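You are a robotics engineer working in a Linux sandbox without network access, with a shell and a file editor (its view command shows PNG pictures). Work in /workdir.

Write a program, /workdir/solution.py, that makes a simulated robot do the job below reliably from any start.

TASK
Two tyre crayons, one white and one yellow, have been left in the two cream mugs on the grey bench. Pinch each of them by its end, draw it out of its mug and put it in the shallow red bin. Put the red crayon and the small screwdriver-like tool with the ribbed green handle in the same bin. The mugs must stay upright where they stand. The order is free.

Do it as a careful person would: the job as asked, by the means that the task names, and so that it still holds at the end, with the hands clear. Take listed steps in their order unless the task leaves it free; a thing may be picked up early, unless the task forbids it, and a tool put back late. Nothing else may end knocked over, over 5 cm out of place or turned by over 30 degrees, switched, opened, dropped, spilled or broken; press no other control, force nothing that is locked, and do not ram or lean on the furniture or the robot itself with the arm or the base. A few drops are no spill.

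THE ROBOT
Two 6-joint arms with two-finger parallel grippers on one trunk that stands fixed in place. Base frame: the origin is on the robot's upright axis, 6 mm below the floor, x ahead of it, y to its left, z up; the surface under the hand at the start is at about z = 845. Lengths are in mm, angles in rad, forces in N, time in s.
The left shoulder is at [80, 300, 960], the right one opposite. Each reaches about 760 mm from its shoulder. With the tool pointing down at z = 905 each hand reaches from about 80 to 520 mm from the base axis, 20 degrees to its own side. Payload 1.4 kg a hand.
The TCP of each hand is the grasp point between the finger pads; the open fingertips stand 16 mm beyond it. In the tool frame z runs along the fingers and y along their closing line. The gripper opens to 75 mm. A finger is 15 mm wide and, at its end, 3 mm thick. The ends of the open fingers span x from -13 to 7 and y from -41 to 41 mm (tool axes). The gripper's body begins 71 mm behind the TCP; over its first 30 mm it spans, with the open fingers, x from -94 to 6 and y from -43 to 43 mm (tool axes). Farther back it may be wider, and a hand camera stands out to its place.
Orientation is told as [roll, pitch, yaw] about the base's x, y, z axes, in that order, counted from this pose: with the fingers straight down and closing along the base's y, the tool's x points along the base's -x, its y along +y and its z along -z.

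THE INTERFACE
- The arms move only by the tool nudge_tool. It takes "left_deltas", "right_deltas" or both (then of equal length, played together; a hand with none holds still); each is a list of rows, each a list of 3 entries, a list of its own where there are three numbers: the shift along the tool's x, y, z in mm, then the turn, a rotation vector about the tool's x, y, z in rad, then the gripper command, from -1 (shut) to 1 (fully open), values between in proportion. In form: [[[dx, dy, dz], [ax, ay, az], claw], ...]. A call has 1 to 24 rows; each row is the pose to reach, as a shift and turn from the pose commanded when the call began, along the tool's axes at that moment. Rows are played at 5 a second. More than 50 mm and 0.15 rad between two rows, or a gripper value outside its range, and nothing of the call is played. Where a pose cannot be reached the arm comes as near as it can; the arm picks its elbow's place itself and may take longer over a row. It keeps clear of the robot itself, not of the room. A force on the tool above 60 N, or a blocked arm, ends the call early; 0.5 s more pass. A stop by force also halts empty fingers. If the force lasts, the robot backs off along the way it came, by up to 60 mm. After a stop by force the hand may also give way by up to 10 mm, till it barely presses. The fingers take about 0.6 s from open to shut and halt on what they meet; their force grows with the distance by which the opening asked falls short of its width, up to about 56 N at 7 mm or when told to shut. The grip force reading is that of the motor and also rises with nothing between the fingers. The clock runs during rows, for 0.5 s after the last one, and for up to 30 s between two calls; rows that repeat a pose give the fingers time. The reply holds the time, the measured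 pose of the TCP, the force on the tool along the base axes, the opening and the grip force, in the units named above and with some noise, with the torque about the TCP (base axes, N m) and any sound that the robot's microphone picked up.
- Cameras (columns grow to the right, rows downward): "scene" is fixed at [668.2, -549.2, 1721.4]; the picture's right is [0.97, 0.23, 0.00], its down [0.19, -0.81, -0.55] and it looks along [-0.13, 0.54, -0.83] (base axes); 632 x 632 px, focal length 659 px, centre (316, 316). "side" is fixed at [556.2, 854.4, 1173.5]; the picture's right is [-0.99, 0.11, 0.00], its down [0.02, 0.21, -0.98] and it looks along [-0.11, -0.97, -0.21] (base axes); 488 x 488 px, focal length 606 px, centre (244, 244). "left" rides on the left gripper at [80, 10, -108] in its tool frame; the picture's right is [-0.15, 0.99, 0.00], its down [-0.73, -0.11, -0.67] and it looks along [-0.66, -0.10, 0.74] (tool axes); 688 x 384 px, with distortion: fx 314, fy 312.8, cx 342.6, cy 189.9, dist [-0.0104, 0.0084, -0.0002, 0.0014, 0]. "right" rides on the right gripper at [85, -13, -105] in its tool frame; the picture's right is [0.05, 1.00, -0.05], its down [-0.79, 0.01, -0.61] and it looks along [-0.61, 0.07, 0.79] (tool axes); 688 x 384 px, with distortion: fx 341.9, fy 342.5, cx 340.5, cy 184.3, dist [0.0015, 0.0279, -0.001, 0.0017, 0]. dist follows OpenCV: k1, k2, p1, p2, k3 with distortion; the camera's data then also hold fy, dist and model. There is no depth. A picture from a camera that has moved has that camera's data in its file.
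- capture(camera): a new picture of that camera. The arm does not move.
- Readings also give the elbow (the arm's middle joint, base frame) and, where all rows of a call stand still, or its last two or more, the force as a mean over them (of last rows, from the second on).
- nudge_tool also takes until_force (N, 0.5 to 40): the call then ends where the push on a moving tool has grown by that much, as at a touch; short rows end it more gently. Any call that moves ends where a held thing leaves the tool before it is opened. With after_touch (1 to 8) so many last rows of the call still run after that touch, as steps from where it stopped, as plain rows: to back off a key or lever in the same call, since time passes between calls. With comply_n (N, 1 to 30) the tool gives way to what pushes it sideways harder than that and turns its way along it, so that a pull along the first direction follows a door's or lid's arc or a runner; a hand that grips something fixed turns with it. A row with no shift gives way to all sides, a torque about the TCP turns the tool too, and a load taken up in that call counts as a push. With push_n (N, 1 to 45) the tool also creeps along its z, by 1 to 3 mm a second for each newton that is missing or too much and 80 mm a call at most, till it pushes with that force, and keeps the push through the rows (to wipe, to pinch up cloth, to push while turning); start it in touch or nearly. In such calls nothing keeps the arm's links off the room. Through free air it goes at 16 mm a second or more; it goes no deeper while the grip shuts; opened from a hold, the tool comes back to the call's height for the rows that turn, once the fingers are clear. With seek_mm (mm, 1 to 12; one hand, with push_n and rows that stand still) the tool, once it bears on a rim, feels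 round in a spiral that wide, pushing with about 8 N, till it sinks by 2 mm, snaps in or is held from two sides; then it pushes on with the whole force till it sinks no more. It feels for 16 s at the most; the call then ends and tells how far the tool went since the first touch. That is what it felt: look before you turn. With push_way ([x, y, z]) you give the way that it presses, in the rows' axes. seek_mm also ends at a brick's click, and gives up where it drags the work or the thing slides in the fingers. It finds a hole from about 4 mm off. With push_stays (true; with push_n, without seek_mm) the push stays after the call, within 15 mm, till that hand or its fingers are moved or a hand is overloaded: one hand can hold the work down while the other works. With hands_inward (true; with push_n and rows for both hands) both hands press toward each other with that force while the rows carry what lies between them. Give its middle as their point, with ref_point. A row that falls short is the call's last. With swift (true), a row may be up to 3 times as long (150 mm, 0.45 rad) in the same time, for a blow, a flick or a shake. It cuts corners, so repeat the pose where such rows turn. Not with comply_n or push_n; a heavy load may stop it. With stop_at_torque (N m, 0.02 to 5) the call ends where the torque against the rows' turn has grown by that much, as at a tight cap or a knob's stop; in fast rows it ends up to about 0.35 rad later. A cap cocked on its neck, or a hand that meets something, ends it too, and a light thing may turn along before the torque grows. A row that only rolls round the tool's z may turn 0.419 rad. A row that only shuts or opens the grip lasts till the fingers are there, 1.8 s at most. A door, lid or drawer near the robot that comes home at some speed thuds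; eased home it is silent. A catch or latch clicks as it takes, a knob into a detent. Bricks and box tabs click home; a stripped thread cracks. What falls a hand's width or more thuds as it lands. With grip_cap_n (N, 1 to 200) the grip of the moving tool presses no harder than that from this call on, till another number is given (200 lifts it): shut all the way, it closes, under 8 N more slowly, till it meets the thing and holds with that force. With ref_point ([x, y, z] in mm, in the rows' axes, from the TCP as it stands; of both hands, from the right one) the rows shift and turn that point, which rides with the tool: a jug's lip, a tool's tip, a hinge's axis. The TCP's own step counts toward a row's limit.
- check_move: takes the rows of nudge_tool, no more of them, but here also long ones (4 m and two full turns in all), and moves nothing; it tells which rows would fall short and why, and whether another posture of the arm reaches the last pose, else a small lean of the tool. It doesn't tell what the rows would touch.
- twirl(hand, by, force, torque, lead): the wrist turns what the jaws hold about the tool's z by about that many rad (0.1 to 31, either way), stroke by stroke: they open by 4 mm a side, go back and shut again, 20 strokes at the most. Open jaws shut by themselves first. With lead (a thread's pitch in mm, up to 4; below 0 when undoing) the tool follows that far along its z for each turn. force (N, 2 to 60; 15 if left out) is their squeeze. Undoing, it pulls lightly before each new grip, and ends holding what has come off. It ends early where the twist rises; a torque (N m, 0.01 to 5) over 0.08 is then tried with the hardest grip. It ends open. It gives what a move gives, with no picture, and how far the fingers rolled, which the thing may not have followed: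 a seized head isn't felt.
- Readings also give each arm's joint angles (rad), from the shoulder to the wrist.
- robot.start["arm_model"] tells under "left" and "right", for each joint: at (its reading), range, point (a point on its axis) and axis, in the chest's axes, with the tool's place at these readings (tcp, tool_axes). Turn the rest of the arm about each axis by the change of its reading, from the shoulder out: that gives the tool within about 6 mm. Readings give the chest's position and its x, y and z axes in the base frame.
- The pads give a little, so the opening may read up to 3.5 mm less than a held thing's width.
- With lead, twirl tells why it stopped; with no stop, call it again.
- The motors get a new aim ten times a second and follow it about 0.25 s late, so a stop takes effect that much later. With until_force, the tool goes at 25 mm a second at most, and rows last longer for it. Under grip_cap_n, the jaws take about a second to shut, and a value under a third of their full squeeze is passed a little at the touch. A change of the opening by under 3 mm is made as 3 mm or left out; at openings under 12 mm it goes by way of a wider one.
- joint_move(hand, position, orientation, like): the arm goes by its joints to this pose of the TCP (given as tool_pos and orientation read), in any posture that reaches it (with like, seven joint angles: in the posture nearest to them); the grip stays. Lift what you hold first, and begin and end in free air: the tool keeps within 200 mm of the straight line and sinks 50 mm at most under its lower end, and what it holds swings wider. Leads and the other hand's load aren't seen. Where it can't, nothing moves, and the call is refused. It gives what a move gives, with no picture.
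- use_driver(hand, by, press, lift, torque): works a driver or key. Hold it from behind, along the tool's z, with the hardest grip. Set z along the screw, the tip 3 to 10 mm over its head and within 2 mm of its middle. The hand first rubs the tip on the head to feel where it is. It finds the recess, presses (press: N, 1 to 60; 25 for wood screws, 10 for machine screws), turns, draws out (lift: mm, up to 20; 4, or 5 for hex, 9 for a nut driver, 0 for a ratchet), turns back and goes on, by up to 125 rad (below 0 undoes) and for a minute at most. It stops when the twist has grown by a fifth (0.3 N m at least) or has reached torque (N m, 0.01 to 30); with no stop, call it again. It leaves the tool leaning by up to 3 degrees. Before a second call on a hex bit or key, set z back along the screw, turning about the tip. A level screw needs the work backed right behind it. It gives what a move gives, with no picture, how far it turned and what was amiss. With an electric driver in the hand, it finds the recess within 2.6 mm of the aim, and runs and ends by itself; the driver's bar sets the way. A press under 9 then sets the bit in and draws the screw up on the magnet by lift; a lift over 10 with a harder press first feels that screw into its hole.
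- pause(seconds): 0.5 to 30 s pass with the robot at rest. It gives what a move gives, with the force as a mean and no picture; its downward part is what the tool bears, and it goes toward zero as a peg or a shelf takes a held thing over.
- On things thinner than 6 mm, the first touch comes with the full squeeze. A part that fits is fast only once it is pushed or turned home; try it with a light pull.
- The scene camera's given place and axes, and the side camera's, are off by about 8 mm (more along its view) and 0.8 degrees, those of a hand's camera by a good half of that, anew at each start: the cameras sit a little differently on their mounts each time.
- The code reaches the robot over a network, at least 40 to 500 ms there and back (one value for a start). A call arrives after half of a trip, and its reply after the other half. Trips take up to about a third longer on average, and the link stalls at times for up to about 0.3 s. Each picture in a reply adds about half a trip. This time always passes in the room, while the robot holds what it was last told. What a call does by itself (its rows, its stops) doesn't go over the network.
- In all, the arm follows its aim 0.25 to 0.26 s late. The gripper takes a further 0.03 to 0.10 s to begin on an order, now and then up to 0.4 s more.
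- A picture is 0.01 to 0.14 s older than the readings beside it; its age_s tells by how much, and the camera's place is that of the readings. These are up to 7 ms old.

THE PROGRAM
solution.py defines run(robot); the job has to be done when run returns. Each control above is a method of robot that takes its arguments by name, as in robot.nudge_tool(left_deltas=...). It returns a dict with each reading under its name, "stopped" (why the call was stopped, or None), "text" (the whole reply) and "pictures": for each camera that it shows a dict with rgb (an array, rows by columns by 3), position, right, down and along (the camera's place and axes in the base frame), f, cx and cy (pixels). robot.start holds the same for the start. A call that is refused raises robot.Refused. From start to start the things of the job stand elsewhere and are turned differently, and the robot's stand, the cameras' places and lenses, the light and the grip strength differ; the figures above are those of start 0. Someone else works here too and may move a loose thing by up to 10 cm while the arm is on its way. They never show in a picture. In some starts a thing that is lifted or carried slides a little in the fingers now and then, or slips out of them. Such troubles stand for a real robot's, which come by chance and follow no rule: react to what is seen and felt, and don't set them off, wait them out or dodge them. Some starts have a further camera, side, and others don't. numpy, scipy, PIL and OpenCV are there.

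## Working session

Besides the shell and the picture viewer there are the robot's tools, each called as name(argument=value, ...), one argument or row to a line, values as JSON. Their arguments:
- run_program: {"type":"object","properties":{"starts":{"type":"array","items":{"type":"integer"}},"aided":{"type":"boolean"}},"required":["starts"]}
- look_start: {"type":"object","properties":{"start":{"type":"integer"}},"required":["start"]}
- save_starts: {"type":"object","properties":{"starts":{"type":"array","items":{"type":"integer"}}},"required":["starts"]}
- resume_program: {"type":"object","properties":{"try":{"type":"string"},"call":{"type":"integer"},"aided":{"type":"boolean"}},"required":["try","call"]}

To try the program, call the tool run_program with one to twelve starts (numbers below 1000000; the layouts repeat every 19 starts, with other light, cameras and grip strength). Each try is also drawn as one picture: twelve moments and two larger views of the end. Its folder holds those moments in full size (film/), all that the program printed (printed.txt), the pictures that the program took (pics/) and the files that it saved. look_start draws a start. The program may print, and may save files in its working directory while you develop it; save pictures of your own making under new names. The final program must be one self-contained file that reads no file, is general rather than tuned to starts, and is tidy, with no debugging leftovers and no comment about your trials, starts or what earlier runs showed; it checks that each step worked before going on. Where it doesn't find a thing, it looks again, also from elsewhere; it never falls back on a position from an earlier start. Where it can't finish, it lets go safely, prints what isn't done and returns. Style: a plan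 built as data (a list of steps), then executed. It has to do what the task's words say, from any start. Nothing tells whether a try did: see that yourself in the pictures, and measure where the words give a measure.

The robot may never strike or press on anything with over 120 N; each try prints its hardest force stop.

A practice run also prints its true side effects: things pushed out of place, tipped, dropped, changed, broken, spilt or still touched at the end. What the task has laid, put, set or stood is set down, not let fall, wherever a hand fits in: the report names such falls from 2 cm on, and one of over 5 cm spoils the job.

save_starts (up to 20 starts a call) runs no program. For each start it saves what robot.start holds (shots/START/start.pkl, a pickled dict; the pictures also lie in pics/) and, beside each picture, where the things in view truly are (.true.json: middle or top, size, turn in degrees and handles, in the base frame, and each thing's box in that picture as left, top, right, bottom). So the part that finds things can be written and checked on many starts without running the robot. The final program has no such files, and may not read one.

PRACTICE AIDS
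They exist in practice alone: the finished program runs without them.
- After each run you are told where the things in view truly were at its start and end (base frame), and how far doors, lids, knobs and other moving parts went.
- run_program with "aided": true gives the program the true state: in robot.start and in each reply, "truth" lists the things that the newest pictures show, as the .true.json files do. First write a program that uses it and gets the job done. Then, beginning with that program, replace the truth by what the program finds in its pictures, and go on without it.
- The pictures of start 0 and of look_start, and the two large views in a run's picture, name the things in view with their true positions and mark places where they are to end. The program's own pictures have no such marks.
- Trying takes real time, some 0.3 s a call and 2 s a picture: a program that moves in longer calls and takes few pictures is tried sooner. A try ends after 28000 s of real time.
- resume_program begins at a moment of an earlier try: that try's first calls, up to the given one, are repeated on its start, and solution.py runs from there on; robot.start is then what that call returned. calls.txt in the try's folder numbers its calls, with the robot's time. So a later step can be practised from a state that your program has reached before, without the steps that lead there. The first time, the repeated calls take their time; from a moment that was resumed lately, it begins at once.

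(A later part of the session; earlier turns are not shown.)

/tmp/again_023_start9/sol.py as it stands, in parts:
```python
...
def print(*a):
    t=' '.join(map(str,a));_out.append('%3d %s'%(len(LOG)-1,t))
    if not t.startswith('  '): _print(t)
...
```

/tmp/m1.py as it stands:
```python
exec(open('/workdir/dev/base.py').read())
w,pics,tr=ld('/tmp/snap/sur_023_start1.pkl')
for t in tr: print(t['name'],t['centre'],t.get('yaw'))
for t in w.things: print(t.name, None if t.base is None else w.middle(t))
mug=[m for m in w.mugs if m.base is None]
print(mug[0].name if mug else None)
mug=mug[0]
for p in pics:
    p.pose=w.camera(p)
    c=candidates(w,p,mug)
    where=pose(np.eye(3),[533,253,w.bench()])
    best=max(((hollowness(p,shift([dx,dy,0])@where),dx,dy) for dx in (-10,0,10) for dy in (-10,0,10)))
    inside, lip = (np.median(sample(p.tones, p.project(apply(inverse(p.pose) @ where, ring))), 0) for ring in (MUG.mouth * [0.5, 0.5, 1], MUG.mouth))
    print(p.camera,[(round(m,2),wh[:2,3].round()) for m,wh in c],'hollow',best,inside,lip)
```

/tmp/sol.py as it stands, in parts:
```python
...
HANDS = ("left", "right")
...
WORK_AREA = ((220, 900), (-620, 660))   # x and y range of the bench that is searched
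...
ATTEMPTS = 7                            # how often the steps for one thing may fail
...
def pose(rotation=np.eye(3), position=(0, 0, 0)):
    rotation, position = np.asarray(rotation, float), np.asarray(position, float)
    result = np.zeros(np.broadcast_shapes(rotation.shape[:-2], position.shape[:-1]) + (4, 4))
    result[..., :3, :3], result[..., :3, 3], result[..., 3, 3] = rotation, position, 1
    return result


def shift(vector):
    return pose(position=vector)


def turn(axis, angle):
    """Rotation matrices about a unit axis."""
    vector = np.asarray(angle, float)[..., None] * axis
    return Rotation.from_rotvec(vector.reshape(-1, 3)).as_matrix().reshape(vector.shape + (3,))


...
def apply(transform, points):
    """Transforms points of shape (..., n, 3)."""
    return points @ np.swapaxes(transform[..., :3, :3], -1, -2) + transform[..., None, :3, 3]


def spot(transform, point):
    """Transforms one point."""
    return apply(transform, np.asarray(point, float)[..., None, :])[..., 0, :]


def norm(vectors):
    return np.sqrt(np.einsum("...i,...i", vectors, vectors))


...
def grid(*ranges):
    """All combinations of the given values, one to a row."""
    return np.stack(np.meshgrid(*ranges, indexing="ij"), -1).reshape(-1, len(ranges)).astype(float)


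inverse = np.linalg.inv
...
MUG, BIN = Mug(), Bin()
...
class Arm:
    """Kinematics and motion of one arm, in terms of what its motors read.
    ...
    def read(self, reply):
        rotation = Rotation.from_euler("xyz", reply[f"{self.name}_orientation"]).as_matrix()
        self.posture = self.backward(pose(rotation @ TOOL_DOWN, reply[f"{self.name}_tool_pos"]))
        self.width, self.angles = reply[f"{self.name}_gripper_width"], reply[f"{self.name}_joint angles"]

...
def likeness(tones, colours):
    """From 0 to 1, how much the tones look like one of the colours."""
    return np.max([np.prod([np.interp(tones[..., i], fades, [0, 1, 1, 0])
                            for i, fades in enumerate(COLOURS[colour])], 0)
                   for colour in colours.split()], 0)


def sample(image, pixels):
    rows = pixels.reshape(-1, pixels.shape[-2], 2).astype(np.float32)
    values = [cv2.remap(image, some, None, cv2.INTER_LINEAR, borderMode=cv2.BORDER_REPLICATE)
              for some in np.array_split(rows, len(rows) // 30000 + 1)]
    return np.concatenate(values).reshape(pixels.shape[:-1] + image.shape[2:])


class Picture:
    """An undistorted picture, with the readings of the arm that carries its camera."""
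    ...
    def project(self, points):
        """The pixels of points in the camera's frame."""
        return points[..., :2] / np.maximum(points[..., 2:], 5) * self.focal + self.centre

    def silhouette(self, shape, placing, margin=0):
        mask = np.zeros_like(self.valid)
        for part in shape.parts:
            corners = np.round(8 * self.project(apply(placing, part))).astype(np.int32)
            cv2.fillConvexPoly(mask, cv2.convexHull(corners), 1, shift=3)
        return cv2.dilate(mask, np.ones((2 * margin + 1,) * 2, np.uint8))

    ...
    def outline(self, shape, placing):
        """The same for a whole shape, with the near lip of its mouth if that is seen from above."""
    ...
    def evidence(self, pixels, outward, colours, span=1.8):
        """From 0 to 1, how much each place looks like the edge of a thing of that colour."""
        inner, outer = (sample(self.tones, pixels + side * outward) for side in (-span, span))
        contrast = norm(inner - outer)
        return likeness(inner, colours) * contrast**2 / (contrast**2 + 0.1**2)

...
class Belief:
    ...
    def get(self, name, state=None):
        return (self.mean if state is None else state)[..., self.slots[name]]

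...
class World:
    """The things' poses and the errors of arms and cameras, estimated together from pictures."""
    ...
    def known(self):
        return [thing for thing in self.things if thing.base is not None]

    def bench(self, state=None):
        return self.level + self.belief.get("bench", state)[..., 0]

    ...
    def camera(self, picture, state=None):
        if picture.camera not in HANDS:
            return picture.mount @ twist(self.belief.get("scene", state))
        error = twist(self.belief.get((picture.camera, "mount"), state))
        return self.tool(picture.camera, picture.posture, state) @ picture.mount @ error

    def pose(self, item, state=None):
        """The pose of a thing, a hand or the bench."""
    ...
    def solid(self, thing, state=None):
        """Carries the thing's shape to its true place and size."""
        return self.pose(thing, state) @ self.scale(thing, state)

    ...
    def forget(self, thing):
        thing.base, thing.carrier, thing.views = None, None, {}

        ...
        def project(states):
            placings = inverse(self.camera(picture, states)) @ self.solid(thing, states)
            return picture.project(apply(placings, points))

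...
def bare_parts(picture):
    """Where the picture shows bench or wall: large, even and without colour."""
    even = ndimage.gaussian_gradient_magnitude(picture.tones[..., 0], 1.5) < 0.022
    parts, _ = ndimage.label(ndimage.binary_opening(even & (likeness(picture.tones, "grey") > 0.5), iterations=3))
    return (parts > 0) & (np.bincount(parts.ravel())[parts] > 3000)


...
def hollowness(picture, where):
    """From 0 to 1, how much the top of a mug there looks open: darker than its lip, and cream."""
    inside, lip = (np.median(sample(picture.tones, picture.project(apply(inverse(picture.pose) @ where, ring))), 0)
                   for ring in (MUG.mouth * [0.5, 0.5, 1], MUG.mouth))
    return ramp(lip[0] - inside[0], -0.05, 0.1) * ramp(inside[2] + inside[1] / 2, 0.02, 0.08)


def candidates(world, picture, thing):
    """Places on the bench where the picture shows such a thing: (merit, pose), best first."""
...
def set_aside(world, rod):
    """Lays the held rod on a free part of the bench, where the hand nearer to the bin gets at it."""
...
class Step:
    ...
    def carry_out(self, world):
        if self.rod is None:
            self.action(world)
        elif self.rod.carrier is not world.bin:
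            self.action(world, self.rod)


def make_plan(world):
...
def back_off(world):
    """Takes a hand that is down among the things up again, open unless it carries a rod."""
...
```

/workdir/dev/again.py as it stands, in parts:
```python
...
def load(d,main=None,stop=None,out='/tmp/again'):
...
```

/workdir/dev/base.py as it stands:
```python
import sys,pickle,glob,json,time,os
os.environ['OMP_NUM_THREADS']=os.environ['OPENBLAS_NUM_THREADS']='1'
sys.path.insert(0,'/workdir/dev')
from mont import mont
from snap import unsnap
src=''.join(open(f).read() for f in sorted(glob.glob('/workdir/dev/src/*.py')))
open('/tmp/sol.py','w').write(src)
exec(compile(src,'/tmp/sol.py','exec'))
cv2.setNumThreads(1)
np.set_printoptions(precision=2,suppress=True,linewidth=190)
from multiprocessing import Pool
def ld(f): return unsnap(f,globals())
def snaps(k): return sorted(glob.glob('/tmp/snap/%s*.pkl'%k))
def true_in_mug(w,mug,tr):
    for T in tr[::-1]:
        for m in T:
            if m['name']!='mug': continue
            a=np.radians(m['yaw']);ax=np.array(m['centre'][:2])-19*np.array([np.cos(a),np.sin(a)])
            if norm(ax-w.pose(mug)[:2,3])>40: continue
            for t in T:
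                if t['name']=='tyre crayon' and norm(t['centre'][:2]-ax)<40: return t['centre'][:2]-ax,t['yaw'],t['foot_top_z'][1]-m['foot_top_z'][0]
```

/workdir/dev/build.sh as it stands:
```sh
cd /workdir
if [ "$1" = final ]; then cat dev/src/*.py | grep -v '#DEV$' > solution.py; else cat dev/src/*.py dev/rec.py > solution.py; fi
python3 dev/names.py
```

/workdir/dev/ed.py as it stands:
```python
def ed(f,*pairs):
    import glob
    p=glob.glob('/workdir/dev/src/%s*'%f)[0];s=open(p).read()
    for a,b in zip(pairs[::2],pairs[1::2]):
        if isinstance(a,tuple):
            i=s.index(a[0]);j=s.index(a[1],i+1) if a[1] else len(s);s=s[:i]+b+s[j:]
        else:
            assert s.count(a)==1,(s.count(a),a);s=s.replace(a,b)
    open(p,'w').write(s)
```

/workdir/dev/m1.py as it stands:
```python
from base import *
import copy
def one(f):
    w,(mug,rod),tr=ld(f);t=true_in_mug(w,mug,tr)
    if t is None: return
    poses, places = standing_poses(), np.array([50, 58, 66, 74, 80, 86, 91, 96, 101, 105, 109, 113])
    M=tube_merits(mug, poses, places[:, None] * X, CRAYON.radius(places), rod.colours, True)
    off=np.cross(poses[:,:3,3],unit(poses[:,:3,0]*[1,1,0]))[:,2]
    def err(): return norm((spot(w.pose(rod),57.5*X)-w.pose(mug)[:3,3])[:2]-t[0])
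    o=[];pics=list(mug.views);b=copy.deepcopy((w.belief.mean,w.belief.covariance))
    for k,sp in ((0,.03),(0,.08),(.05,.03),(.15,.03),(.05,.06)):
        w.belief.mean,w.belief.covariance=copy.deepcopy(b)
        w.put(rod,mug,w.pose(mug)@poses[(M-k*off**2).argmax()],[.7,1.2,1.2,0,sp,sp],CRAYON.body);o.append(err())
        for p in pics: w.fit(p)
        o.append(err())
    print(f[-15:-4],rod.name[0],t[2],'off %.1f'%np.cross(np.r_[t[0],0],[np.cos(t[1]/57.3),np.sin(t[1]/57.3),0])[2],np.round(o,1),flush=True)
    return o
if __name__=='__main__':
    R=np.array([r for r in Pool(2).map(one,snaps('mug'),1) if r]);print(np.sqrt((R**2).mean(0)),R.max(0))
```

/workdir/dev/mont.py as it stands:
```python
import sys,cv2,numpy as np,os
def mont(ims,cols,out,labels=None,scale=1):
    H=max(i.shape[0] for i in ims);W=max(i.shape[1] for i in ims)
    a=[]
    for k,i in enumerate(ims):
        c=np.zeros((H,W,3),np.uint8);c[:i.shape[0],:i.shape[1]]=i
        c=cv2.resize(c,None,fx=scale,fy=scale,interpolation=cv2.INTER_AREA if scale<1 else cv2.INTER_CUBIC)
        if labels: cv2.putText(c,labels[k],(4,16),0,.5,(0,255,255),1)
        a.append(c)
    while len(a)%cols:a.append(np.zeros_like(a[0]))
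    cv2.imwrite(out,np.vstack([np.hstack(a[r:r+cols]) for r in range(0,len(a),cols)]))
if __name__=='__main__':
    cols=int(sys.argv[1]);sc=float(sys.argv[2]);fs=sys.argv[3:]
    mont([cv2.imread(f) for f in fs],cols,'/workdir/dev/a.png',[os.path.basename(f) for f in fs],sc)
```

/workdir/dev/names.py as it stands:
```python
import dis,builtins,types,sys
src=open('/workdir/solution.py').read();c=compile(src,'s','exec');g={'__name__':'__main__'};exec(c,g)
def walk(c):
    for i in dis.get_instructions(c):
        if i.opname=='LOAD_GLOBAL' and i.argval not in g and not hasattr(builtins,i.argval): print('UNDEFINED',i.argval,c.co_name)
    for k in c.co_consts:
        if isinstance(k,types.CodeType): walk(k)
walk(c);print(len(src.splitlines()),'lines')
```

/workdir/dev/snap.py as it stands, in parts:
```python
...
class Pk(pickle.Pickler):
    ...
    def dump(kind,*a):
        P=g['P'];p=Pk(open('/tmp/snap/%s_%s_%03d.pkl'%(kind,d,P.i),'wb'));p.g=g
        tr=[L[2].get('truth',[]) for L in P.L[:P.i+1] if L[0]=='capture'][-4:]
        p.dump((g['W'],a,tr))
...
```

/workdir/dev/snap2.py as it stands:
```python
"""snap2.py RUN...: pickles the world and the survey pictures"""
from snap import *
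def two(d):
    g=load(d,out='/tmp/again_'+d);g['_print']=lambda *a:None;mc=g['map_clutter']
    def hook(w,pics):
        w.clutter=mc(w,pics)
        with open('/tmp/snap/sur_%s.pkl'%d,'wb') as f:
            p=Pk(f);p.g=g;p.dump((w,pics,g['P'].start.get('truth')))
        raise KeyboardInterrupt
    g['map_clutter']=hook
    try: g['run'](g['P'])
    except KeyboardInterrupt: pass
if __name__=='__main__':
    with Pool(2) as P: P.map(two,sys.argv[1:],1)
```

```bash
cd /workdir/dev && cat >> /tmp/m1.py <<'E'
print()
ims=[]
for p in pics:
    to_camera=inverse(p.pose);shape=MUG
    free=p.unhidden.copy()
    for other in w.known(): free &= ~p.silhouette(other.shape, to_camera @ w.solid(other), 2)
    level=w.bench()+48
    cells=grid(*(np.arange(*ends, 40) for ends in WORK_AREA), [level])
    shifts = grid(np.arange(-20, 21, 4), np.arange(-20, 21, 4), [0])
    pixels = p.project(apply(to_camera, cells[:, None] + shifts))
    cover = (likeness(sample(p.tones, pixels), 'cream') * sample(free, pixels)).mean(1)
    rank=np.argsort(np.argsort(-cover))
    near=norm(cells[:,:2]-[535,255])<35
    print(p.camera,cells[near,:2].tolist(),cover[near],rank[near],(cover>0.6).sum(),len(cells))
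    for cell in cells[near]:
        span = max(1.8, 3 * p.focal[0] / norm(spot(to_camera, cell)))
        where = pose(turn(Z, 0), cell) @ shift(-shape.middle)
        points, outward = p.outline(shape, to_camera @ where)
        pixels = p.project(apply(to_camera, apply(where, points) + shifts[:, None]))
        merits = p.evidence(pixels, outward, 'cream', span)
        merits = np.where(sample(free, pixels), merits, 0.25).mean(1)
        where = shift(shifts[merits.argmax()]) @ where
        print('    ',merits.max(),hollowness(p,where),where[:3,3])
    im=np.clip(p.rgb[...,::-1],0,255).astype(np.uint8).copy()
    c=p.project(spot(to_camera,[535,255,level]))
    ims.append(cv2.getRectSubPix(im,(200,160),tuple(map(float,c))))
mont(ims,4,'/workdir/dev/a.png',[p.camera for p in pics],1.6)
E
python3 /tmp/m1.py | tail -32
```

```text
oil can [775.0, -390.0, 929.0] -46.0
oil filter [643.0, 350.0, 882.0] -107.0
red bin [492.4  107.93 857.82]
left mug [508.75  -8.76 886.42]
right mug None
green tool [ 516.54 -242.26  848.82]
red crayon [472.11 388.2  846.31]
yellow crayon None
white crayon None
right mug
scene [] hollow (np.float32(1.0), 10, 10) [-0.26  0.06  0.15] [0.31 0.05 0.13]
left [] hollow (np.float32(0.0), 10, 10) [ 0.01 -0.02  0.01] [ 0.21 -0.    0.01]
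left [] hollow (np.float32(0.41269165), -10, -10) [ 0.01 -0.02  0.02] [ 0.26 -0.02  0.  ]
left [] hollow (np.float32(0.0), 10, 10) [-0.27 -0.02  0.  ] [ 0.15 -0.    0.01]
right [] hollow (np.float32(0.8245432), 0, 0) [-0.19  0.01  0.06] [0.12 0.02 0.06]
right [] hollow (np.float32(0.9799538), 10, -10) [-0.53  0.01  0.06] [0.06 0.02 0.06]
right [] hollow (np.float32(0.8427813), 0, -10) [-0.26  0.01  0.06] [0.17 0.02 0.06]

scene [[540.0, 260.0]] [0.56] [231] 221 544
     0.8869660019684348 1.0 [536.   252.   838.14]
left [[540.0, 260.0]] [0.97] [0] 8 544
     0.8680964148683733 0.0 [544.   252.   838.14]
left [[540.0, 260.0]] [0.81] [1] 7 544
     0.6986658279968807 0.0 [536.   252.   838.14]
left [[540.0, 260.0]] [0.92] [0] 6 544
     0.6367210978716428 0.0 [540.   252.   838.14]
right [[540.0, 260.0]] [0.99] [0] 50 544
     0.5937034766553727 0.62524223 [540.   256.   838.14]
right [[540.0, 260.0]] [0.41] [88] 47 544
     0.37628419699893184 0.8450838 [536.   248.   838.14]
right [[540.0, 260.0]] [1.] [0] 37 544
     0.663865854317301 0.67630076 [536.   252.   838.14]
```

View /workdir/dev/a.png

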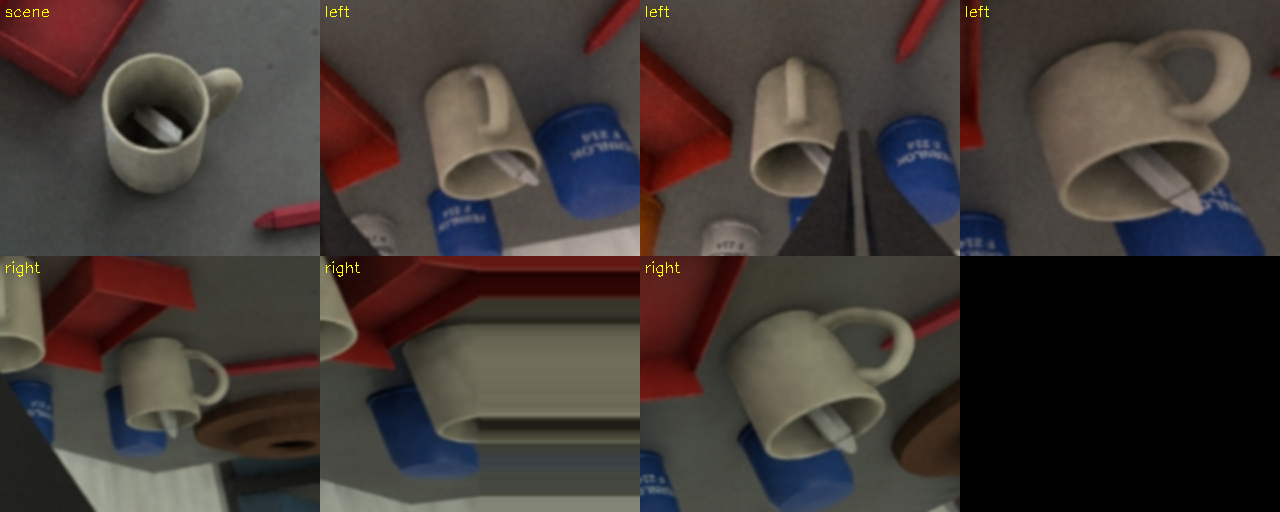

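```bash
cd /workdir/dev && cat > /tmp/m2.py <<'E'
exec(open('/workdir/dev/base.py').read())
def one(f):
    w,pics,tr=ld(f);out=[]
    for p in pics:
        p.pose=w.camera(p)
        bench = grid(np.arange(350, 700, 10), np.arange(-350, 350, 10), [w.bench()])
        px=p.project(apply(inverse(p.pose), bench))
        ok=sample(p.unhidden&bare_parts(p),px)>0
        out.append(np.median(sample(p.tones,px)[ok],0))
    return f,np.array(out)
for f,o in Pool(2).map(one,snaps('sur')):
    print(f[14:-4].ljust(14),' | '.join('%5.2f %5.2f %5.2f'%tuple(v) for v in o[[0,1,3,4,6]]))
E
python3 /tmp/m2.py
```

```text
016_start12     0.02 -0.00 -0.00 | -0.20 -0.01 -0.01 | -0.21 -0.01 -0.01 | -0.29 -0.01 -0.01 | -0.14 -0.01 -0.01
016_start19     0.01 -0.00  0.00 | -0.19 -0.04 -0.00 | -0.16 -0.03  0.00 | -0.15 -0.03 -0.00 | -0.23 -0.03 -0.00
016_start21     0.01 -0.00 -0.00 | -0.20 -0.02 -0.01 | -0.20 -0.02 -0.00 | -0.26 -0.02 -0.00 | -0.20 -0.03 -0.00
016_start27     0.01 -0.01 -0.00 | -0.01 -0.02 -0.06 | -0.10 -0.02 -0.04 | -0.22 -0.03  0.01 | -0.13 -0.04  0.01
016_start28     0.02 -0.01 -0.01 | -0.13  0.00 -0.00 | -0.13 -0.01 -0.01 | -0.20 -0.01 -0.01 | -0.20 -0.01 -0.01
016_start3      0.01 -0.01 -0.01 | -0.06 -0.04 -0.04 | -0.10 -0.04 -0.02 | -0.23 -0.02 -0.01 | -0.29 -0.02 -0.00
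017_start38     0.00 -0.00 -0.00 |  0.08 -0.04 -0.02 | -0.07 -0.03 -0.00 | -0.11 -0.03  0.00 | -0.15 -0.04  0.00
017_start39     0.04 -0.01 -0.01 |  0.03 -0.05 -0.02 | -0.07 -0.04 -0.01 | -0.28 -0.01 -0.02 | -0.13 -0.01 -0.02
017_start40     0.03 -0.00 -0.00 | -0.04 -0.01 -0.01 | -0.18 -0.01 -0.00 | -0.24 -0.02  0.00 | -0.26 -0.02  0.00
017_start41     0.01 -0.01 -0.00 | -0.07 -0.03 -0.02 | -0.03 -0.03 -0.01 | -0.25 -0.02  0.01 | -0.28 -0.02  0.01
017_start42     0.06 -0.00 -0.00 | -0.16 -0.03 -0.01 | -0.18 -0.03 -0.01 | -0.23 -0.02 -0.00 | -0.21 -0.02 -0.00
017_start43     0.01 -0.01 -0.01 | -0.20 -0.04 -0.02 | -0.19 -0.03 -0.02 | -0.19  0.00 -0.00 | -0.22  0.01  0.00
020_start12     0.02 -0.00 -0.00 | -0.20 -0.01 -0.01 | -0.21 -0.01 -0.01 | -0.29 -0.01 -0.01 | -0.14 -0.01 -0.01
020_start22     0.06 -0.01 -0.00 |  0.05 -0.04  0.00 |  0.15 -0.04  0.01 | -0.06 -0.02  0.00 |  0.01 -0.03  0.00
020_start38     0.00 -0.00 -0.00 |  0.04 -0.04 -0.02 | -0.07 -0.03 -0.00 | -0.16 -0.03  0.00 | -0.28 -0.04  0.00
020_start41     0.01 -0.01 -0.00 | -0.07 -0.03 -0.02 | -0.03 -0.03 -0.01 | -0.26 -0.02  0.01 | -0.29 -0.02  0.01
020_start48     0.01 -0.00 -0.01 | -0.20 -0.01 -0.02 | -0.25 -0.01 -0.00 | -0.18 -0.01 -0.01 | -0.19 -0.01 -0.01
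023_start1      0.09 -0.01 -0.00 |  0.00 -0.06 -0.13 | -0.19 -0.06 -0.10 | -0.22 -0.01 -0.01 | -0.21 -0.02 -0.01
023_start9      0.07 -0.00 -0.00 | -0.18 -0.01 -0.01 | -0.12 -0.01 -0.01 | -0.14 -0.01 -0.01 | -0.19 -0.01 -0.01
```

```bash
cd /workdir/dev && cat pic.py | head -30; ls ../runs/023_start1/pics | head -12; ls ../runs/023_start1; cat rec.py
```

```text
"""pic.py COLS SCALE run:idx,idx ... : montage of logged captures (overlay if there is one)"""
import sys,pickle,os,cv2,numpy as np
sys.path.insert(0,'/workdir/dev')
from mont import mont
ims=[];crop=os.environ.get('CROP')
for a in sys.argv[3:]:
    d,ix=a.split(':');d='/workdir/runs/'+d;L=pickle.load(open(d+'/log.pkl','rb'))
    for e in ix.split(','):
        lo,hi=map(int,e.split('-')) if '-' in e else (int(e),int(e))
        for i in range(lo,min(hi+1,len(L))):
            k,kw,r=L[i]
            if k!='capture': continue
            f=d+'/ov_%03d.jpg'%i;im=cv2.imread(f) if os.path.exists(f) else r['pictures'][kw['camera']]['rgb'][...,::-1].copy()
            if kw['camera']=='scene': im=cv2.copyMakeBorder(im[150:534],0,0,28,28,0)
            if crop: im=im[:290,170:520].copy()
            cv2.putText(im,d[-3:]+':'+str(i),(4,im.shape[0]-8),0,.7,(0,255,255),2);ims.append(im)
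            if os.environ.get('TR'): print(i,[(t['name'][:4],t['centre'],t['foot_top_z']) for t in r['truth'] if t['name']=='tyre crayon' and t['centre'][2]>870])
mont(ims,int(sys.argv[1]),'/workdir/dev/a.png',scale=float(sys.argv[2]))
000_left.json
000_left.png
000_right.json
000_right.png
000_scene.json
000_scene.png
000_side.json
000_side.png
011_left.json
011_left.png
014_left.json
014_left.png
calls.txt
film
film.png
log.pkl
notes.txt
ov_021.jpg
ov_023.jpg
ov_025.jpg
ov_027.jpg
ov_030.jpg
ov_032.jpg
ov_034.jpg
ov_036.jpg
ov_038.jpg
ov_040.jpg
ov_042.jpg
ov_045.jpg
ov_047.jpg
ov_049.jpg
ov_051.jpg
ov_053.jpg
ov_055.jpg
ov_057.jpg
ov_059.jpg
ov_061.jpg
ov_063.jpg
ov_065.jpg
ov_068.jpg
ov_070.jpg
ov_072.jpg
ov_074.jpg
ov_076.jpg
ov_078.jpg
ov_081.jpg
ov_083.jpg
ov_085.jpg
ov_087.jpg
ov_089.jpg
ov_091.jpg
ov_093.jpg
ov_095.jpg
ov_097.jpg
ov_099.jpg
ov_102.jpg
ov_104.jpg
ov_106.jpg
ov_109.jpg
ov_111.jpg
ov_113.jpg
ov_115.jpg
ov_117.jpg
ov_119.jpg
ov_123.jpg
ov_129.jpg
ov_138.jpg
ov_140.jpg
ov_142.jpg
ov_149.jpg
ov_150.jpg
ov_152.jpg
ov_154.jpg
ov_156.jpg
ov_158.jpg
ov_160.jpg
ov_163.jpg
ov_170.jpg
ov_171.jpg
ov_177.jpg
ov_179.jpg
ov_181.jpg
ov_183.jpg
ov_189.jpg
ov_191.jpg
ov_193.jpg
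ov_195.jpg
ov_197.jpg
ov_199.jpg
ov_201.jpg
ov_204.jpg
ov_208.jpg
ov_215.jpg
ov_217.jpg
ov_221.jpg
ov_227.jpg
ov_228.jpg
ov_230.jpg
ov_232.jpg
ov_234.jpg
ov_243.jpg
ov_245.jpg
ov_247.jpg
ov_259.jpg
ov_261.jpg
ov_263.jpg
ov_265.jpg
ov_267.jpg
ov_273.jpg
ov_285.jpg
ov_288.jpg
ov_292.jpg
ov_294.jpg
ov_296.jpg
ov_298.jpg
ov_307.jpg
ov_309.jpg
ov_314.jpg
ov_319.jpg
ov_320.jpg
ov_321.jpg
pics
printed.txt
solution.py
import pickle, time
LOG=[]
class Rec:
    """development only: records every call"""
    def __init__(s,robot): s.r=robot;s.start=robot.start;s.Refused=robot.Refused;LOG.append(('start',None,robot.start))
    def __getattr__(s,k):
        def f(**kw):
            r=getattr(s.r,k)(**kw);LOG.append((k,kw,r));return r
        return f
_run=run
_print=print
_out=[]
def print(*a):
    t=' '.join(map(str,a));_out.append('%3d %s'%(len(LOG)-1,t))
    if not t.startswith('  '): _print(t)
def run(robot):
    np.set_printoptions(precision=2,suppress=True,linewidth=170)
    try: _run(Rec(robot))
    finally:
        pickle.dump(LOG,open('log.pkl','wb'));open('notes.txt','w').write('\n'.join(_out)+'\ncpu %.0f\n'%time.process_time())
def draw(w,p,k=1):
    im=cv2.resize(np.clip(p.rgb[...,::-1],0,255).astype(np.uint8),None,fx=k,fy=k,interpolation=cv2.INTER_CUBIC)
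    ts=w.known()+([Thing('f',p.fingers,'black',p.camera,pose(),{p:0})] if p.camera in HANDS else [])
    for t in ts:
        for u in w.visible(p,t,w.camera(p),w.solid(t))[1]: cv2.circle(im,tuple(np.round((u+.5)*k-.5).astype(int)),1,(0,255,0) if p in t.views else (255,0,255),-1)
    cv2.putText(im,str(len(LOG)-1),(4,24),0,.8,(0,255,255),2)
    return im
_look=look
def look(w,c):
    p=_look(w,c);cv2.imwrite('ov_%03d.jpg'%(len(LOG)-1),draw(w,p));return p
```

```bash
cd /workdir/dev && python3 pic.py 2 0.8 023_start1:6-9,12-15 016_start27:6-9,12-15 && python3 - <<'E'
import pickle
L=pickle.load(open('/workdir/runs/023_start1/log.pkl','rb'))
print([(i,k,kw.get('camera') if kw else None) for i,(k,kw,r) in enumerate(L[:22])])
E
```

```text
[(0, 'start', None), (1, 'nudge_tool', None), (2, 'nudge_tool', None), (3, 'joint_move', None), (4, 'nudge_tool', None), (5, 'nudge_tool', None), (6, 'joint_move', None), (7, 'nudge_tool', None), (8, 'nudge_tool', None), (9, 'capture', 'left'), (10, 'nudge_tool', None), (11, 'capture', 'left'), (12, 'nudge_tool', None), (13, 'capture', 'left'), (14, 'nudge_tool', None), (15, 'nudge_tool', None), (16, 'capture', 'right'), (17, 'nudge_tool', None), (18, 'capture', 'right'), (19, 'nudge_tool', None), (20, 'capture', 'right'), (21, 'capture', 'scene')]
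```

View /workdir/dev/a.png

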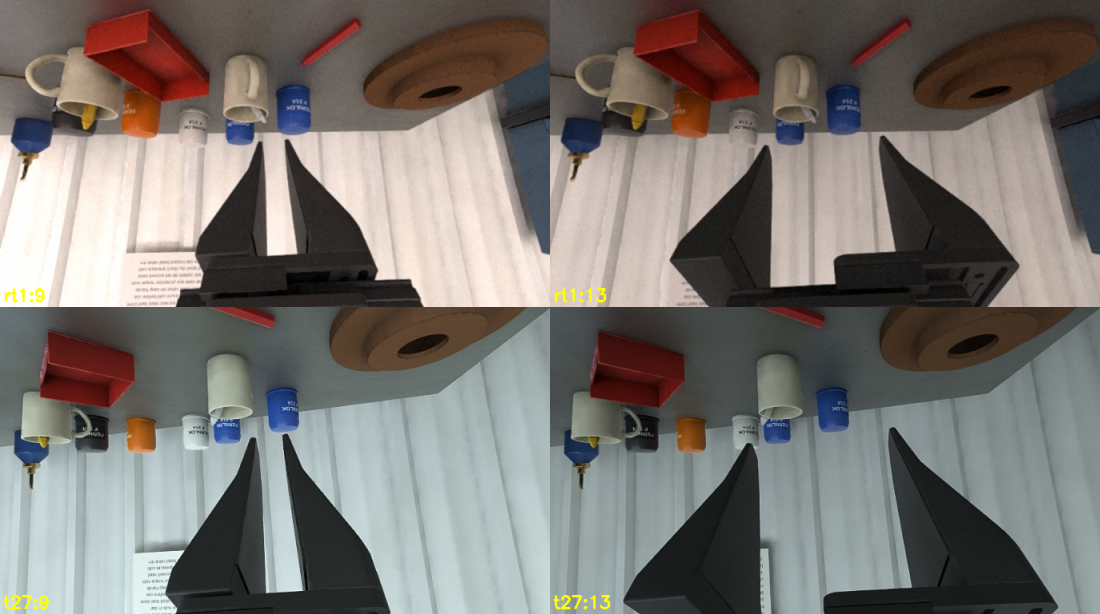

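```bash
cd /workdir/dev && cat > /tmp/m3.py <<'E'
exec(open('/workdir/dev/base.py').read())
runs={}
for d in sorted(glob.glob('/workdir/runs/0*_start*')):
    if os.path.exists(d+'/log.pkl') and int(d.split('/')[-1][:3])>=12: runs[d.split('start')[1]]=d
def one(d):
    L=pickle.load(open(d+'/log.pkl','rb'));out=[]
    z=L[0][2]['left_tool_pos'][2]-47
    for cam in ('left','right','scene'):
        P=[Picture(cam,r['pictures'][cam],None) for k,kw,r in L[:60] if k=='capture' and kw['camera']==cam]
        def smp(p):
            bench = grid(np.arange(350, 700, 10), np.arange(-350, 350, 10), [z])
            px=p.project(apply(inverse(p.nominal), bench));return sample(p.tones,px)[sample(p.valid,px)>0]
        def new(p):
            t=smp(p);neutral=np.median(p.tones[p.rgb.max(-1)<245],0)
            return np.median(t[np.argsort(norm((t-neutral)[:,1:]))[:len(t)//3]],0)
        if cam=='scene': out.append(np.r_[np.median(smp(P[0]),0)-new(P[0])]);continue
        ref=np.median([new(p) for p in P[3:6]],0)
        out.append(np.r_[np.median(smp(P[0]),0)-ref,new(P[0])-ref])
    return d[14:],out
for d,o in Pool(2).map(one,list(runs.values())):
    print(d.ljust(12),' || '.join(' '.join('%5.2f'%x for x in v) for v in o))
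E
python3 /tmp/m3.py
```

```text
023_start19   0.15  0.04  0.01  0.21  0.01 -0.00 ||  0.14  0.04  0.01  0.23  0.01  0.01 || -0.01  0.01  0.01
016_start21   0.18  0.02  0.01  0.18  0.00 -0.01 ||  0.16  0.03  0.01  0.17  0.01  0.00 || -0.03  0.00  0.01
016_start27   0.10  0.02  0.03  0.21 -0.01  0.01 ||  0.11  0.04 -0.00  0.22  0.01  0.00 || -0.02  0.01  0.01
014_start30   0.05  0.02  0.00  0.17  0.00  0.00 || -0.18  0.01 -0.00 -0.09  0.00 -0.00 || -0.03  0.02  0.02
023_start12   0.17  0.02  0.02  0.22  0.00  0.01 ||  0.24  0.02  0.01  0.28  0.00  0.00 || -0.09  0.00  0.01
016_start28   0.13  0.00  0.00  0.22 -0.00 -0.00 ||  0.16  0.02  0.01  0.28  0.00  0.00 || -0.05  0.01  0.00
022_start3    0.14  0.04  0.03  0.22 -0.00  0.00 ||  0.29  0.03  0.02  0.33 -0.00 -0.01 || -0.07  0.01  0.01
020_start38   0.03  0.04  0.01  0.10  0.00  0.01 ||  0.14  0.04  0.01  0.22  0.01  0.00 || -0.00  0.01  0.00
017_start39   0.08  0.04  0.02  0.09  0.00  0.00 ||  0.22  0.02  0.02  0.25  0.00  0.00 || -0.10  0.01  0.01
017_start40   0.15  0.01  0.01  0.17 -0.00 -0.00 ||  0.26  0.03  0.00  0.26  0.01 -0.00 || -0.10  0.01  0.01
022_start41   0.03  0.03  0.02  0.15  0.00 -0.01 ||  0.26  0.02  0.01  0.30 -0.00 -0.01 || -0.01  0.00  0.00
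017_start42   0.19  0.02  0.01  0.25  0.00 -0.00 ||  0.20  0.02  0.01  0.35  0.00 -0.00 || -0.07  0.00  0.00
017_start43   0.17  0.04  0.02  0.18 -0.00  0.00 ||  0.20  0.00  0.01  0.19 -0.01 -0.01 || -0.00 -0.00  0.01
020_start22  -0.08  0.04  0.00  0.01  0.00 -0.00 ||  0.01  0.03  0.01  0.01 -0.00 -0.02 || -0.16  0.01  0.00
022_start48   0.23  0.01  0.02  0.30  0.00  0.00 ||  0.18  0.01  0.02  0.21  0.00  0.01 || -0.00 -0.00 -0.00
022_start0    0.16  0.03  0.04  0.23 -0.00  0.01 ||  0.14  0.04  0.02  0.22  0.01  0.00 || -0.01  0.00  0.01
022_start8    0.04  0.05  0.04  0.14  0.01  0.01 ||  0.29  0.02  0.02  0.35  0.00  0.00 || -0.09  0.01  0.01
023_start1    0.12  0.05  0.09  0.18  0.01 -0.00 ||  0.19  0.02  0.02  0.26  0.00 -0.00 || -0.17  0.01  0.00
023_start13   0.12  0.05  0.07  0.16  0.04  0.03 ||  0.27  0.02  0.01  0.29 -0.00 -0.00 || -0.09  0.00  0.01
023_start52   0.23  0.04  0.04  0.28  0.02  0.01 ||  0.23  0.05  0.01  0.34  0.01  0.01 || -0.02  0.00  0.02
023_start9    0.12  0.01  0.01  0.25  0.01  0.00 ||  0.16  0.01  0.01  0.19  0.01  0.00 || -0.06  0.00 -0.00
```

```bash
cd /workdir/dev && python3 - <<'E'
from ed import ed
ed('40','''            bench = grid(np.arange(350, 700, 10), np.arange(-350, 350, 10), [self.bench()])
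            pixels = picture.project(apply(inverse(picture.nominal), bench))
            self.greys[camera] = np.median(sample(picture.tones, pixels)[sample(picture.valid, pixels) > 0], 0)
''','''            self.greys[camera] = picture.bench_tone(self.bench())
''')
ed('30','''    def silhouette(self''','''    def bench_tone(self, level):
        """The tone of the bench at that level, from those of its places that show the least colour."""
        bench = grid(np.arange(350, 700, 10), np.arange(-350, 350, 10), [level])
        pixels = self.project(apply(inverse(self.nominal), bench))
        tones = sample(self.tones, pixels)[sample(self.valid, pixels) > 0]
        tints = tones[:, 1:] - np.median(self.tones[self.rgb.max(-1) < 245], 0)[1:]
        plain = tones[np.argsort(norm(tints))[:len(tones) // 5 + 1]]
        return np.append(np.median(tones[:, 0]), np.median(plain[:, 1:], 0))

    def silhouette(self''')
ed('45','''    order = np.argsort(-cover)[:300 if shape is MUG else 16]
    results = []
    for cell in cells[order[cover[order] > (0.05 if shape.rest else 0.6)]]:''','''    order = np.argsort(-cover)[:None if shape is MUG else 16]
    results = []
    for cell in cells[order[cover[order] > {MUG: 0.3, BIN: 0.6}.get(shape, 0.05)]]:''')
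E
rm /tmp/snap/sur_020_start12.pkl /tmp/snap/sur_020_start38.pkl /tmp/snap/sur_020_start41.pkl
python3 snap2.py 022_start0 022_start8 023_start13 023_start52 2>&1 | tail -3
cat > /tmp/m4.py <<'E'
exec(open('/workdir/dev/base.py').read())
def one(f):
    w,pics,tr=ld(f);out=[]
    d='/workdir/runs/'+f[14:-4]
    L=pickle.load(open(d+'/log.pkl','rb'))
    new={}
    for k,kw,r in L[:60]:
        if k=='capture' and kw['camera'] not in new: new[kw['camera']]=Picture(kw['camera'],r['pictures'][kw['camera']],None).bench_tone(w.level)
    T=[np.array(m['centre'][:2])-19*np.array([np.cos(np.radians(m['yaw'])),np.sin(np.radians(m['yaw']))]) for m in tr if m['name']=='mug']
    for m in w.mugs: w.forget(m)
    H=hollowness
    for p in pics:
        p.tones=(p.tones+w.greys[p.camera]-new[p.camera]).astype(np.float32);p.pose=w.camera(p)
        globals()['hollowness']=lambda *a:1
        t0=time.process_time()
        src_c=candidates
        C=candidates(w,p,w.mugs[0]);dt=time.process_time()-t0
        globals()['hollowness']=H
        for m,where in C:
            inside, lip = (np.median(sample(p.tones, p.project(apply(inverse(p.pose) @ where, ring))), 0) for ring in (MUG.mouth * [0.5, 0.5, 1], MUG.mouth))
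            out.append((f[14:-4],p.camera,min(norm(where[:2,3]-t) for t in T)<35,m,lip[0]-inside[0],inside[2]+inside[1]/2,H(p,where),dt,where[:2,3]))
    return out
R=sum(Pool(2).map(one,snaps('sur'),1),[])
pickle.dump(R,open('/tmp/m4.pkl','wb'))
for cam in (('scene',),HANDS):
  for t in (True,False):
    A=np.array([r[3:8] for r in R if r[2]==t and r[1] in cam])
    print(cam,t,len(A),'merit/dark/cream/hollow/time');print(np.percentile(A,[0,5,25,50,75,95,100],axis=0).T)
print(sorted([(round(float(r[3]*r[6]),2),r[0],r[1],r[-1].round().tolist()) for r in R if not r[2]])[-8:])
E
python3 /tmp/m4.py
```

```text
('scene',) True 38 merit/dark/cream/hollow/time
[[0.58 0.73 0.86 0.88 0.92 0.95 0.97]
 [0.28 0.31 0.52 0.63 0.78 0.99 1.01]
 [0.11 0.11 0.17 0.22 0.29 0.37 0.47]
 [1.   1.   1.   1.   1.   1.   1.  ]
 [0.19 0.2  0.22 0.23 0.26 0.29 0.29]]
('scene',) False 14 merit/dark/cream/hollow/time
[[ 0.55  0.56  0.57  0.6   0.61  0.68  0.73]
 [-0.86 -0.84 -0.4  -0.24 -0.22 -0.1  -0.01]
 [-0.01 -0.    0.01  0.01  0.03  0.08  0.16]
 [ 0.    0.    0.    0.    0.    0.1   0.3 ]
 [ 0.19  0.2   0.23  0.23  0.25  0.29  0.29]]
('left', 'right') True 184 merit/dark/cream/hollow/time
[[ 0.55  0.59  0.69  0.77  0.84  0.93  0.96]
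 [-0.09  0.07  0.21  0.31  0.42  0.66  0.95]
 [ 0.01  0.09  0.12  0.13  0.17  0.24  0.5 ]
 [ 0.    0.46  1.    1.    1.    1.    1.  ]
 [ 0.04  0.07  0.1   0.12  0.15  0.2   0.22]]
('left', 'right') False 18 merit/dark/cream/hollow/time
[[ 0.55  0.56  0.56  0.58  0.6   0.69  0.74]
 [-0.3  -0.27 -0.18 -0.1  -0.04  0.07  0.28]
 [-0.03 -0.02 -0.02 -0.01  0.    0.03  0.03]
 [ 0.    0.    0.    0.    0.    0.    0.  ]
 [ 0.11  0.12  0.14  0.15  0.18  0.21  0.22]]
[(0.0, '023_start1', 'scene', [760.0, 88.0]), (0.0, '023_start13', 'scene', [808.0, 108.0]), (0.0, '023_start52', 'scene', [788.0, 44.0]), (0.0, '023_start9', 'left', [608.0, -580.0]), (0.0, '023_start9', 'left', [628.0, -620.0]), (0.0, '023_start9', 'left', [684.0, 56.0]), (0.0, '023_start9', 'scene', [684.0, 52.0]), (0.17, '016_start3', 'scene', [228.0, 592.0])]
```

```bash
cd /workdir/dev && cat hard.py | head -40; time python3 hard.py 2>&1 | tail -26
```

```text
exec(open('/workdir/dev/base.py').read())
def cases(maxtop=116):
    out=[];P=standing_poses();mid=spot(P,57.5*X);yaw=np.arctan2(P[:,1,0],P[:,0,0]);top=apply(P,CRAYON.parts[0])[...,2].max(1)
    for s in range(60):
        T=json.load(open(glob.glob('/workdir/shots/%d/pics/*scene*.true.json'%s)[0]))['things']
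        for m in T:
            if m['name']!='mug': continue
            a=np.radians(m['yaw']);ax=np.array(m['centre'][:2])-19*np.array([np.cos(a),np.sin(a)])
            for t in T:
                if t['name']=='tyre crayon' and norm(t['centre'][:2]-ax)<40 and t['tilt']>30:
                    tp=t['foot_top_z'][1]-m['foot_top_z'][0]
                    if tp>maxtop: continue
                    c=norm(mid[:,:2]-(t['centre'][:2]-ax))+30*np.abs(np.exp(1j*yaw)-np.exp(1j*np.radians(t['yaw'])))+0.3*np.abs(mid[:,2]-t["centre"][2]+m["foot_top_z"][0])
                    out.append((s,ax,a,P[c.argmin()],tp))
    return out
def setup(c):
    w=ld(snaps('lay_016_start19_065')[0])
    w=w[0] if isinstance(w,(tuple,list)) else w
    w.tried=[];w.clutter=None
    for t in w.things: w.forget(t)
    s,ax,a,P,tp=c;mug=w.mugs[0];rod=w.rods['white crayon']
    w.put(mug,None,pose(turn(Z,a),[*ax,w.bench()]),np.zeros(6));w.put(rod,mug,shift(w.pose(mug)[:3,3])@P,np.zeros(6))
    return w,mug,rod
def gap(w,hand,T,width):
    return wall_gap(w,*arm_balls(w,hand,w.posture(hand,T[None]),width))[0]
def one(c):
    w,mug,rod=setup(c);o='%2d %s lean %.0f head %4.0f'%(c[0],c[1].round(),57.3*np.arccos(c[3][2,0]),57.3*np.arctan2(c[3][1,0],c[3][0,0]))
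    p=choose_pinch(w,rod,nearer_first(w,mug),True);T=w.pose(rod)@p.grip
    return o+' | %s cost %3.0f cover %4.1f gap %.1f tilt %.0f %s'%(p.hand[0],p.cost,p.cover,gap(w,p.hand,T,p.opening if hasattr(p,'opening') else 28.2),57.3*np.arccos(-T[2,2]),' '.join('%.2f'%v for v in p.p)+' bank %.0f op %.0f'%(57.3*np.arcsin(T[2,1]),p.opening))
if __name__=='__main__':
    with Pool(2) as P:
        for l in P.imap(one,cases()): print(l)
 0 [ 695. -104.] lean 35 head  -96 | r cost  77 cover  0.0 gap 1.4 tilt 69 116.00 1.03 1.50 12.30 0.00 0.00 4.06 0.44 bank 29 op 18
 1 [533. 253.] lean 35 head   68 | l cost  18 cover  6.2 gap 2.4 tilt 25 91.62 -0.01 1.05 14.33 0.04 0.01 8.29 0.11 bank -2 op 24
 3 [664. 162.] lean 35 head -160 | l cost  72 cover  0.0 gap 2.2 tilt 66 115.88 3.14 0.55 7.44 0.01 0.26 5.38 0.59 bank -0 op 18
 3 [ 480. -173.] lean 35 head  118 | r cost  23 cover  8.2 gap 2.5 tilt 9 88.00 -0.15 0.72 15.00 0.02 0.19 8.31 0.03 bank 6 op 24
 8 [ 684. -203.] lean 33 head  110 | r cost  41 cover  0.0 gap 2.9 tilt 69 115.74 -0.98 1.51 11.25 -0.00 0.00 4.11 0.41 bank -27 op 18
 9 [342. -82.] lean 35 head  -54 | l cost  21 cover 10.1 gap 3.1 tilt 34 89.39 -0.09 1.19 13.13 0.00 0.00 8.10 0.04 bank -3 op 24
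12 [664. 199.] lean 35 head  164 | l cost  65 cover  0.0 gap 2.3 tilt 68 115.99 -3.14 0.58 8.15 -0.00 0.14 5.00 0.59 bank 0 op 18
12 [ 670. -241.] lean 35 head  -80 | r cost  55 cover  0.0 gap 2.4 tilt 68 116.00 0.59 1.68 9.03 0.06 0.00 4.58 0.49 bank 16 op 18
13 [463. 225.] lean 35 head  116 | l cost  39 cover  0.0 gap 3.0 tilt 35 112.59 -0.10 0.00 12.36 0.00 0.00 3.82 0.41 bank -3 op 24
17 [574. -87.] lean 35 head   58 | r cost  12 cover 11.4 gap 3.7 tilt 39 88.55 -0.10 1.28 12.59 -0.01 0.07 8.16 0.04 bank -3 op 24
19 [ 695. -104.] lean 35 head  -94 | r cost  80 cover  0.0 gap 1.3 tilt 69 116.00 0.98 1.53 12.62 0.00 0.00 4.02 0.45 bank 28 op 18
22 [664. 162.] lean 35 head -162 | l cost  80 cover  0.0 gap 1.9 tilt 69 115.66 3.18 0.59 8.48 0.00 0.26 5.01 0.58 bank -1 op 18
28 [463. 323.] lean 35 head  -40 | l cost  12 cover 11.4 gap 2.6 tilt 33 90.85 -0.00 1.19 12.51 -0.00 0.00 8.10 0.02 bank -0 op 24
30 [507. 211.] lean 35 head   66 | l cost  23 cover  7.5 gap 2.4 tilt 30 89.92 0.04 1.13 13.99 0.01 0.11 8.18 0.08 bank 1 op 24
35 [522. 243.] lean 35 head   98 | l cost  43 cover  0.0 gap 2.7 tilt 41 112.57 -3.09 0.11 11.59 -0.03 0.00 4.38 0.46 bank 0 op 18
39 [507.  -5.] lean 33 head  -78 | l cost  26 cover 11.3 gap 2.5 tilt 40 88.00 -0.03 1.26 12.68 -0.01 0.07 8.15 0.03 bank -1 op 24
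40 [483.  69.] lean 35 head -128 | l cost  48 cover  0.0 gap 2.7 tilt 38 112.66 2.90 0.08 11.81 0.07 0.00 4.43 0.49 bank -5 op 24
41 [664. 162.] lean 35 head -176 | l cost  65 cover  0.0 gap 2.1 tilt 65 116.00 3.14 0.53 7.02 0.00 0.20 5.38 0.57 bank -0 op 18
41 [ 480. -173.] lean 35 head  116 | r cost  31 cover  7.9 gap 2.4 tilt 12 88.00 -0.07 0.79 14.81 0.06 0.27 8.65 0.08 bank 5 op 24
48 [474. 413.] lean 35 head  176 | l cost  47 cover  0.0 gap 2.5 tilt 29 111.97 -0.58 0.13 12.69 0.00 0.13 3.97 0.42 bank 18 op 24
52 [ 687. -218.] lean 35 head -110 | r cost  78 cover  0.0 gap 2.3 tilt 45 116.00 1.06 0.97 9.66 0.05 0.29 4.28 0.57 bank -27 op 18
56 [455. 173.] lean 35 head   10 | l cost  12 cover 10.3 gap 3.0 tilt 33 89.49 -0.09 1.19 13.08 -0.00 0.00 8.10 0.04 bank -3 op 24
real	1m58.770s
user	3m51.108s
sys	0m1.367s
```

```bash
cd /workdir/dev && python3 - <<'E'
from ed import ed
ed('80','''def run(robot):
    world = World(robot, {hand: Arm(robot, hand) for hand in HANDS})
    plan, index, failures = make_plan(world), 0, Counter()
    while index < len(plan):
        step = plan[index]
        try:
            step.carry_out(world)
            index += 1
        except (Trouble, robot.Refused) as trouble:
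            print(f"{step.action.__name__}: {trouble}")
            own = [place for place, other in enumerate(plan) if other is step or step.rod and other.rod is step.rod]
            failures[own[0]] += 1
            with suppress(Trouble, robot.Refused):
                back_off(world)
            held = step.rod and step.rod.carrier in HANDS
            if failures[own[0]] >= ATTEMPTS:
                index = own[-1] + 1
                if held:
                    with suppress(Trouble, robot.Refused):
                        set_aside(world, step.rod)
            elif not held:
                index = own[0]
    for rod''','''def execute(world, plan):
    """Carries out the steps in order; after a mishap, those for that rod begin again unless it is still held."""
    mishaps = (Trouble, world.robot.Refused, ValueError, cv2.error)
    index, failures = 0, Counter()
    while index < len(plan):
        step = plan[index]
        try:
            step.carry_out(world)
            index += 1
        except mishaps as mishap:
            print(f"{step.action.__name__}: {mishap}")
            if not isinstance(mishap, Trouble): import traceback; print("   EXC", traceback.format_exc())  #DEV
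            own = [place for place, other in enumerate(plan) if other is step or step.rod and other.rod is step.rod]
            failures[own[0]] += 1
            with suppress(*mishaps):
                back_off(world)
            held = step.rod and step.rod.carrier in HANDS
            if failures[own[0]] < ATTEMPTS:
                index = index if held else own[0]
                continue
            index = len(plan) if step.vital else own[-1] + 1
            if held:
                with suppress(*mishaps):
                    set_aside(world, step.rod)


def run(robot):
    world = World(robot, {hand: Arm(robot, hand) for hand in HANDS})
    execute(world, make_plan(world))
    for rod''',
'''    rod: Thing = None

''','''    rod: Thing = None
    vital: bool = False     # whether nothing else can be done without it

''','Step(survey)]','Step(survey, vital=True)]')
E
cd .. && sh dev/build.sh
```

```text
1726 lines
```

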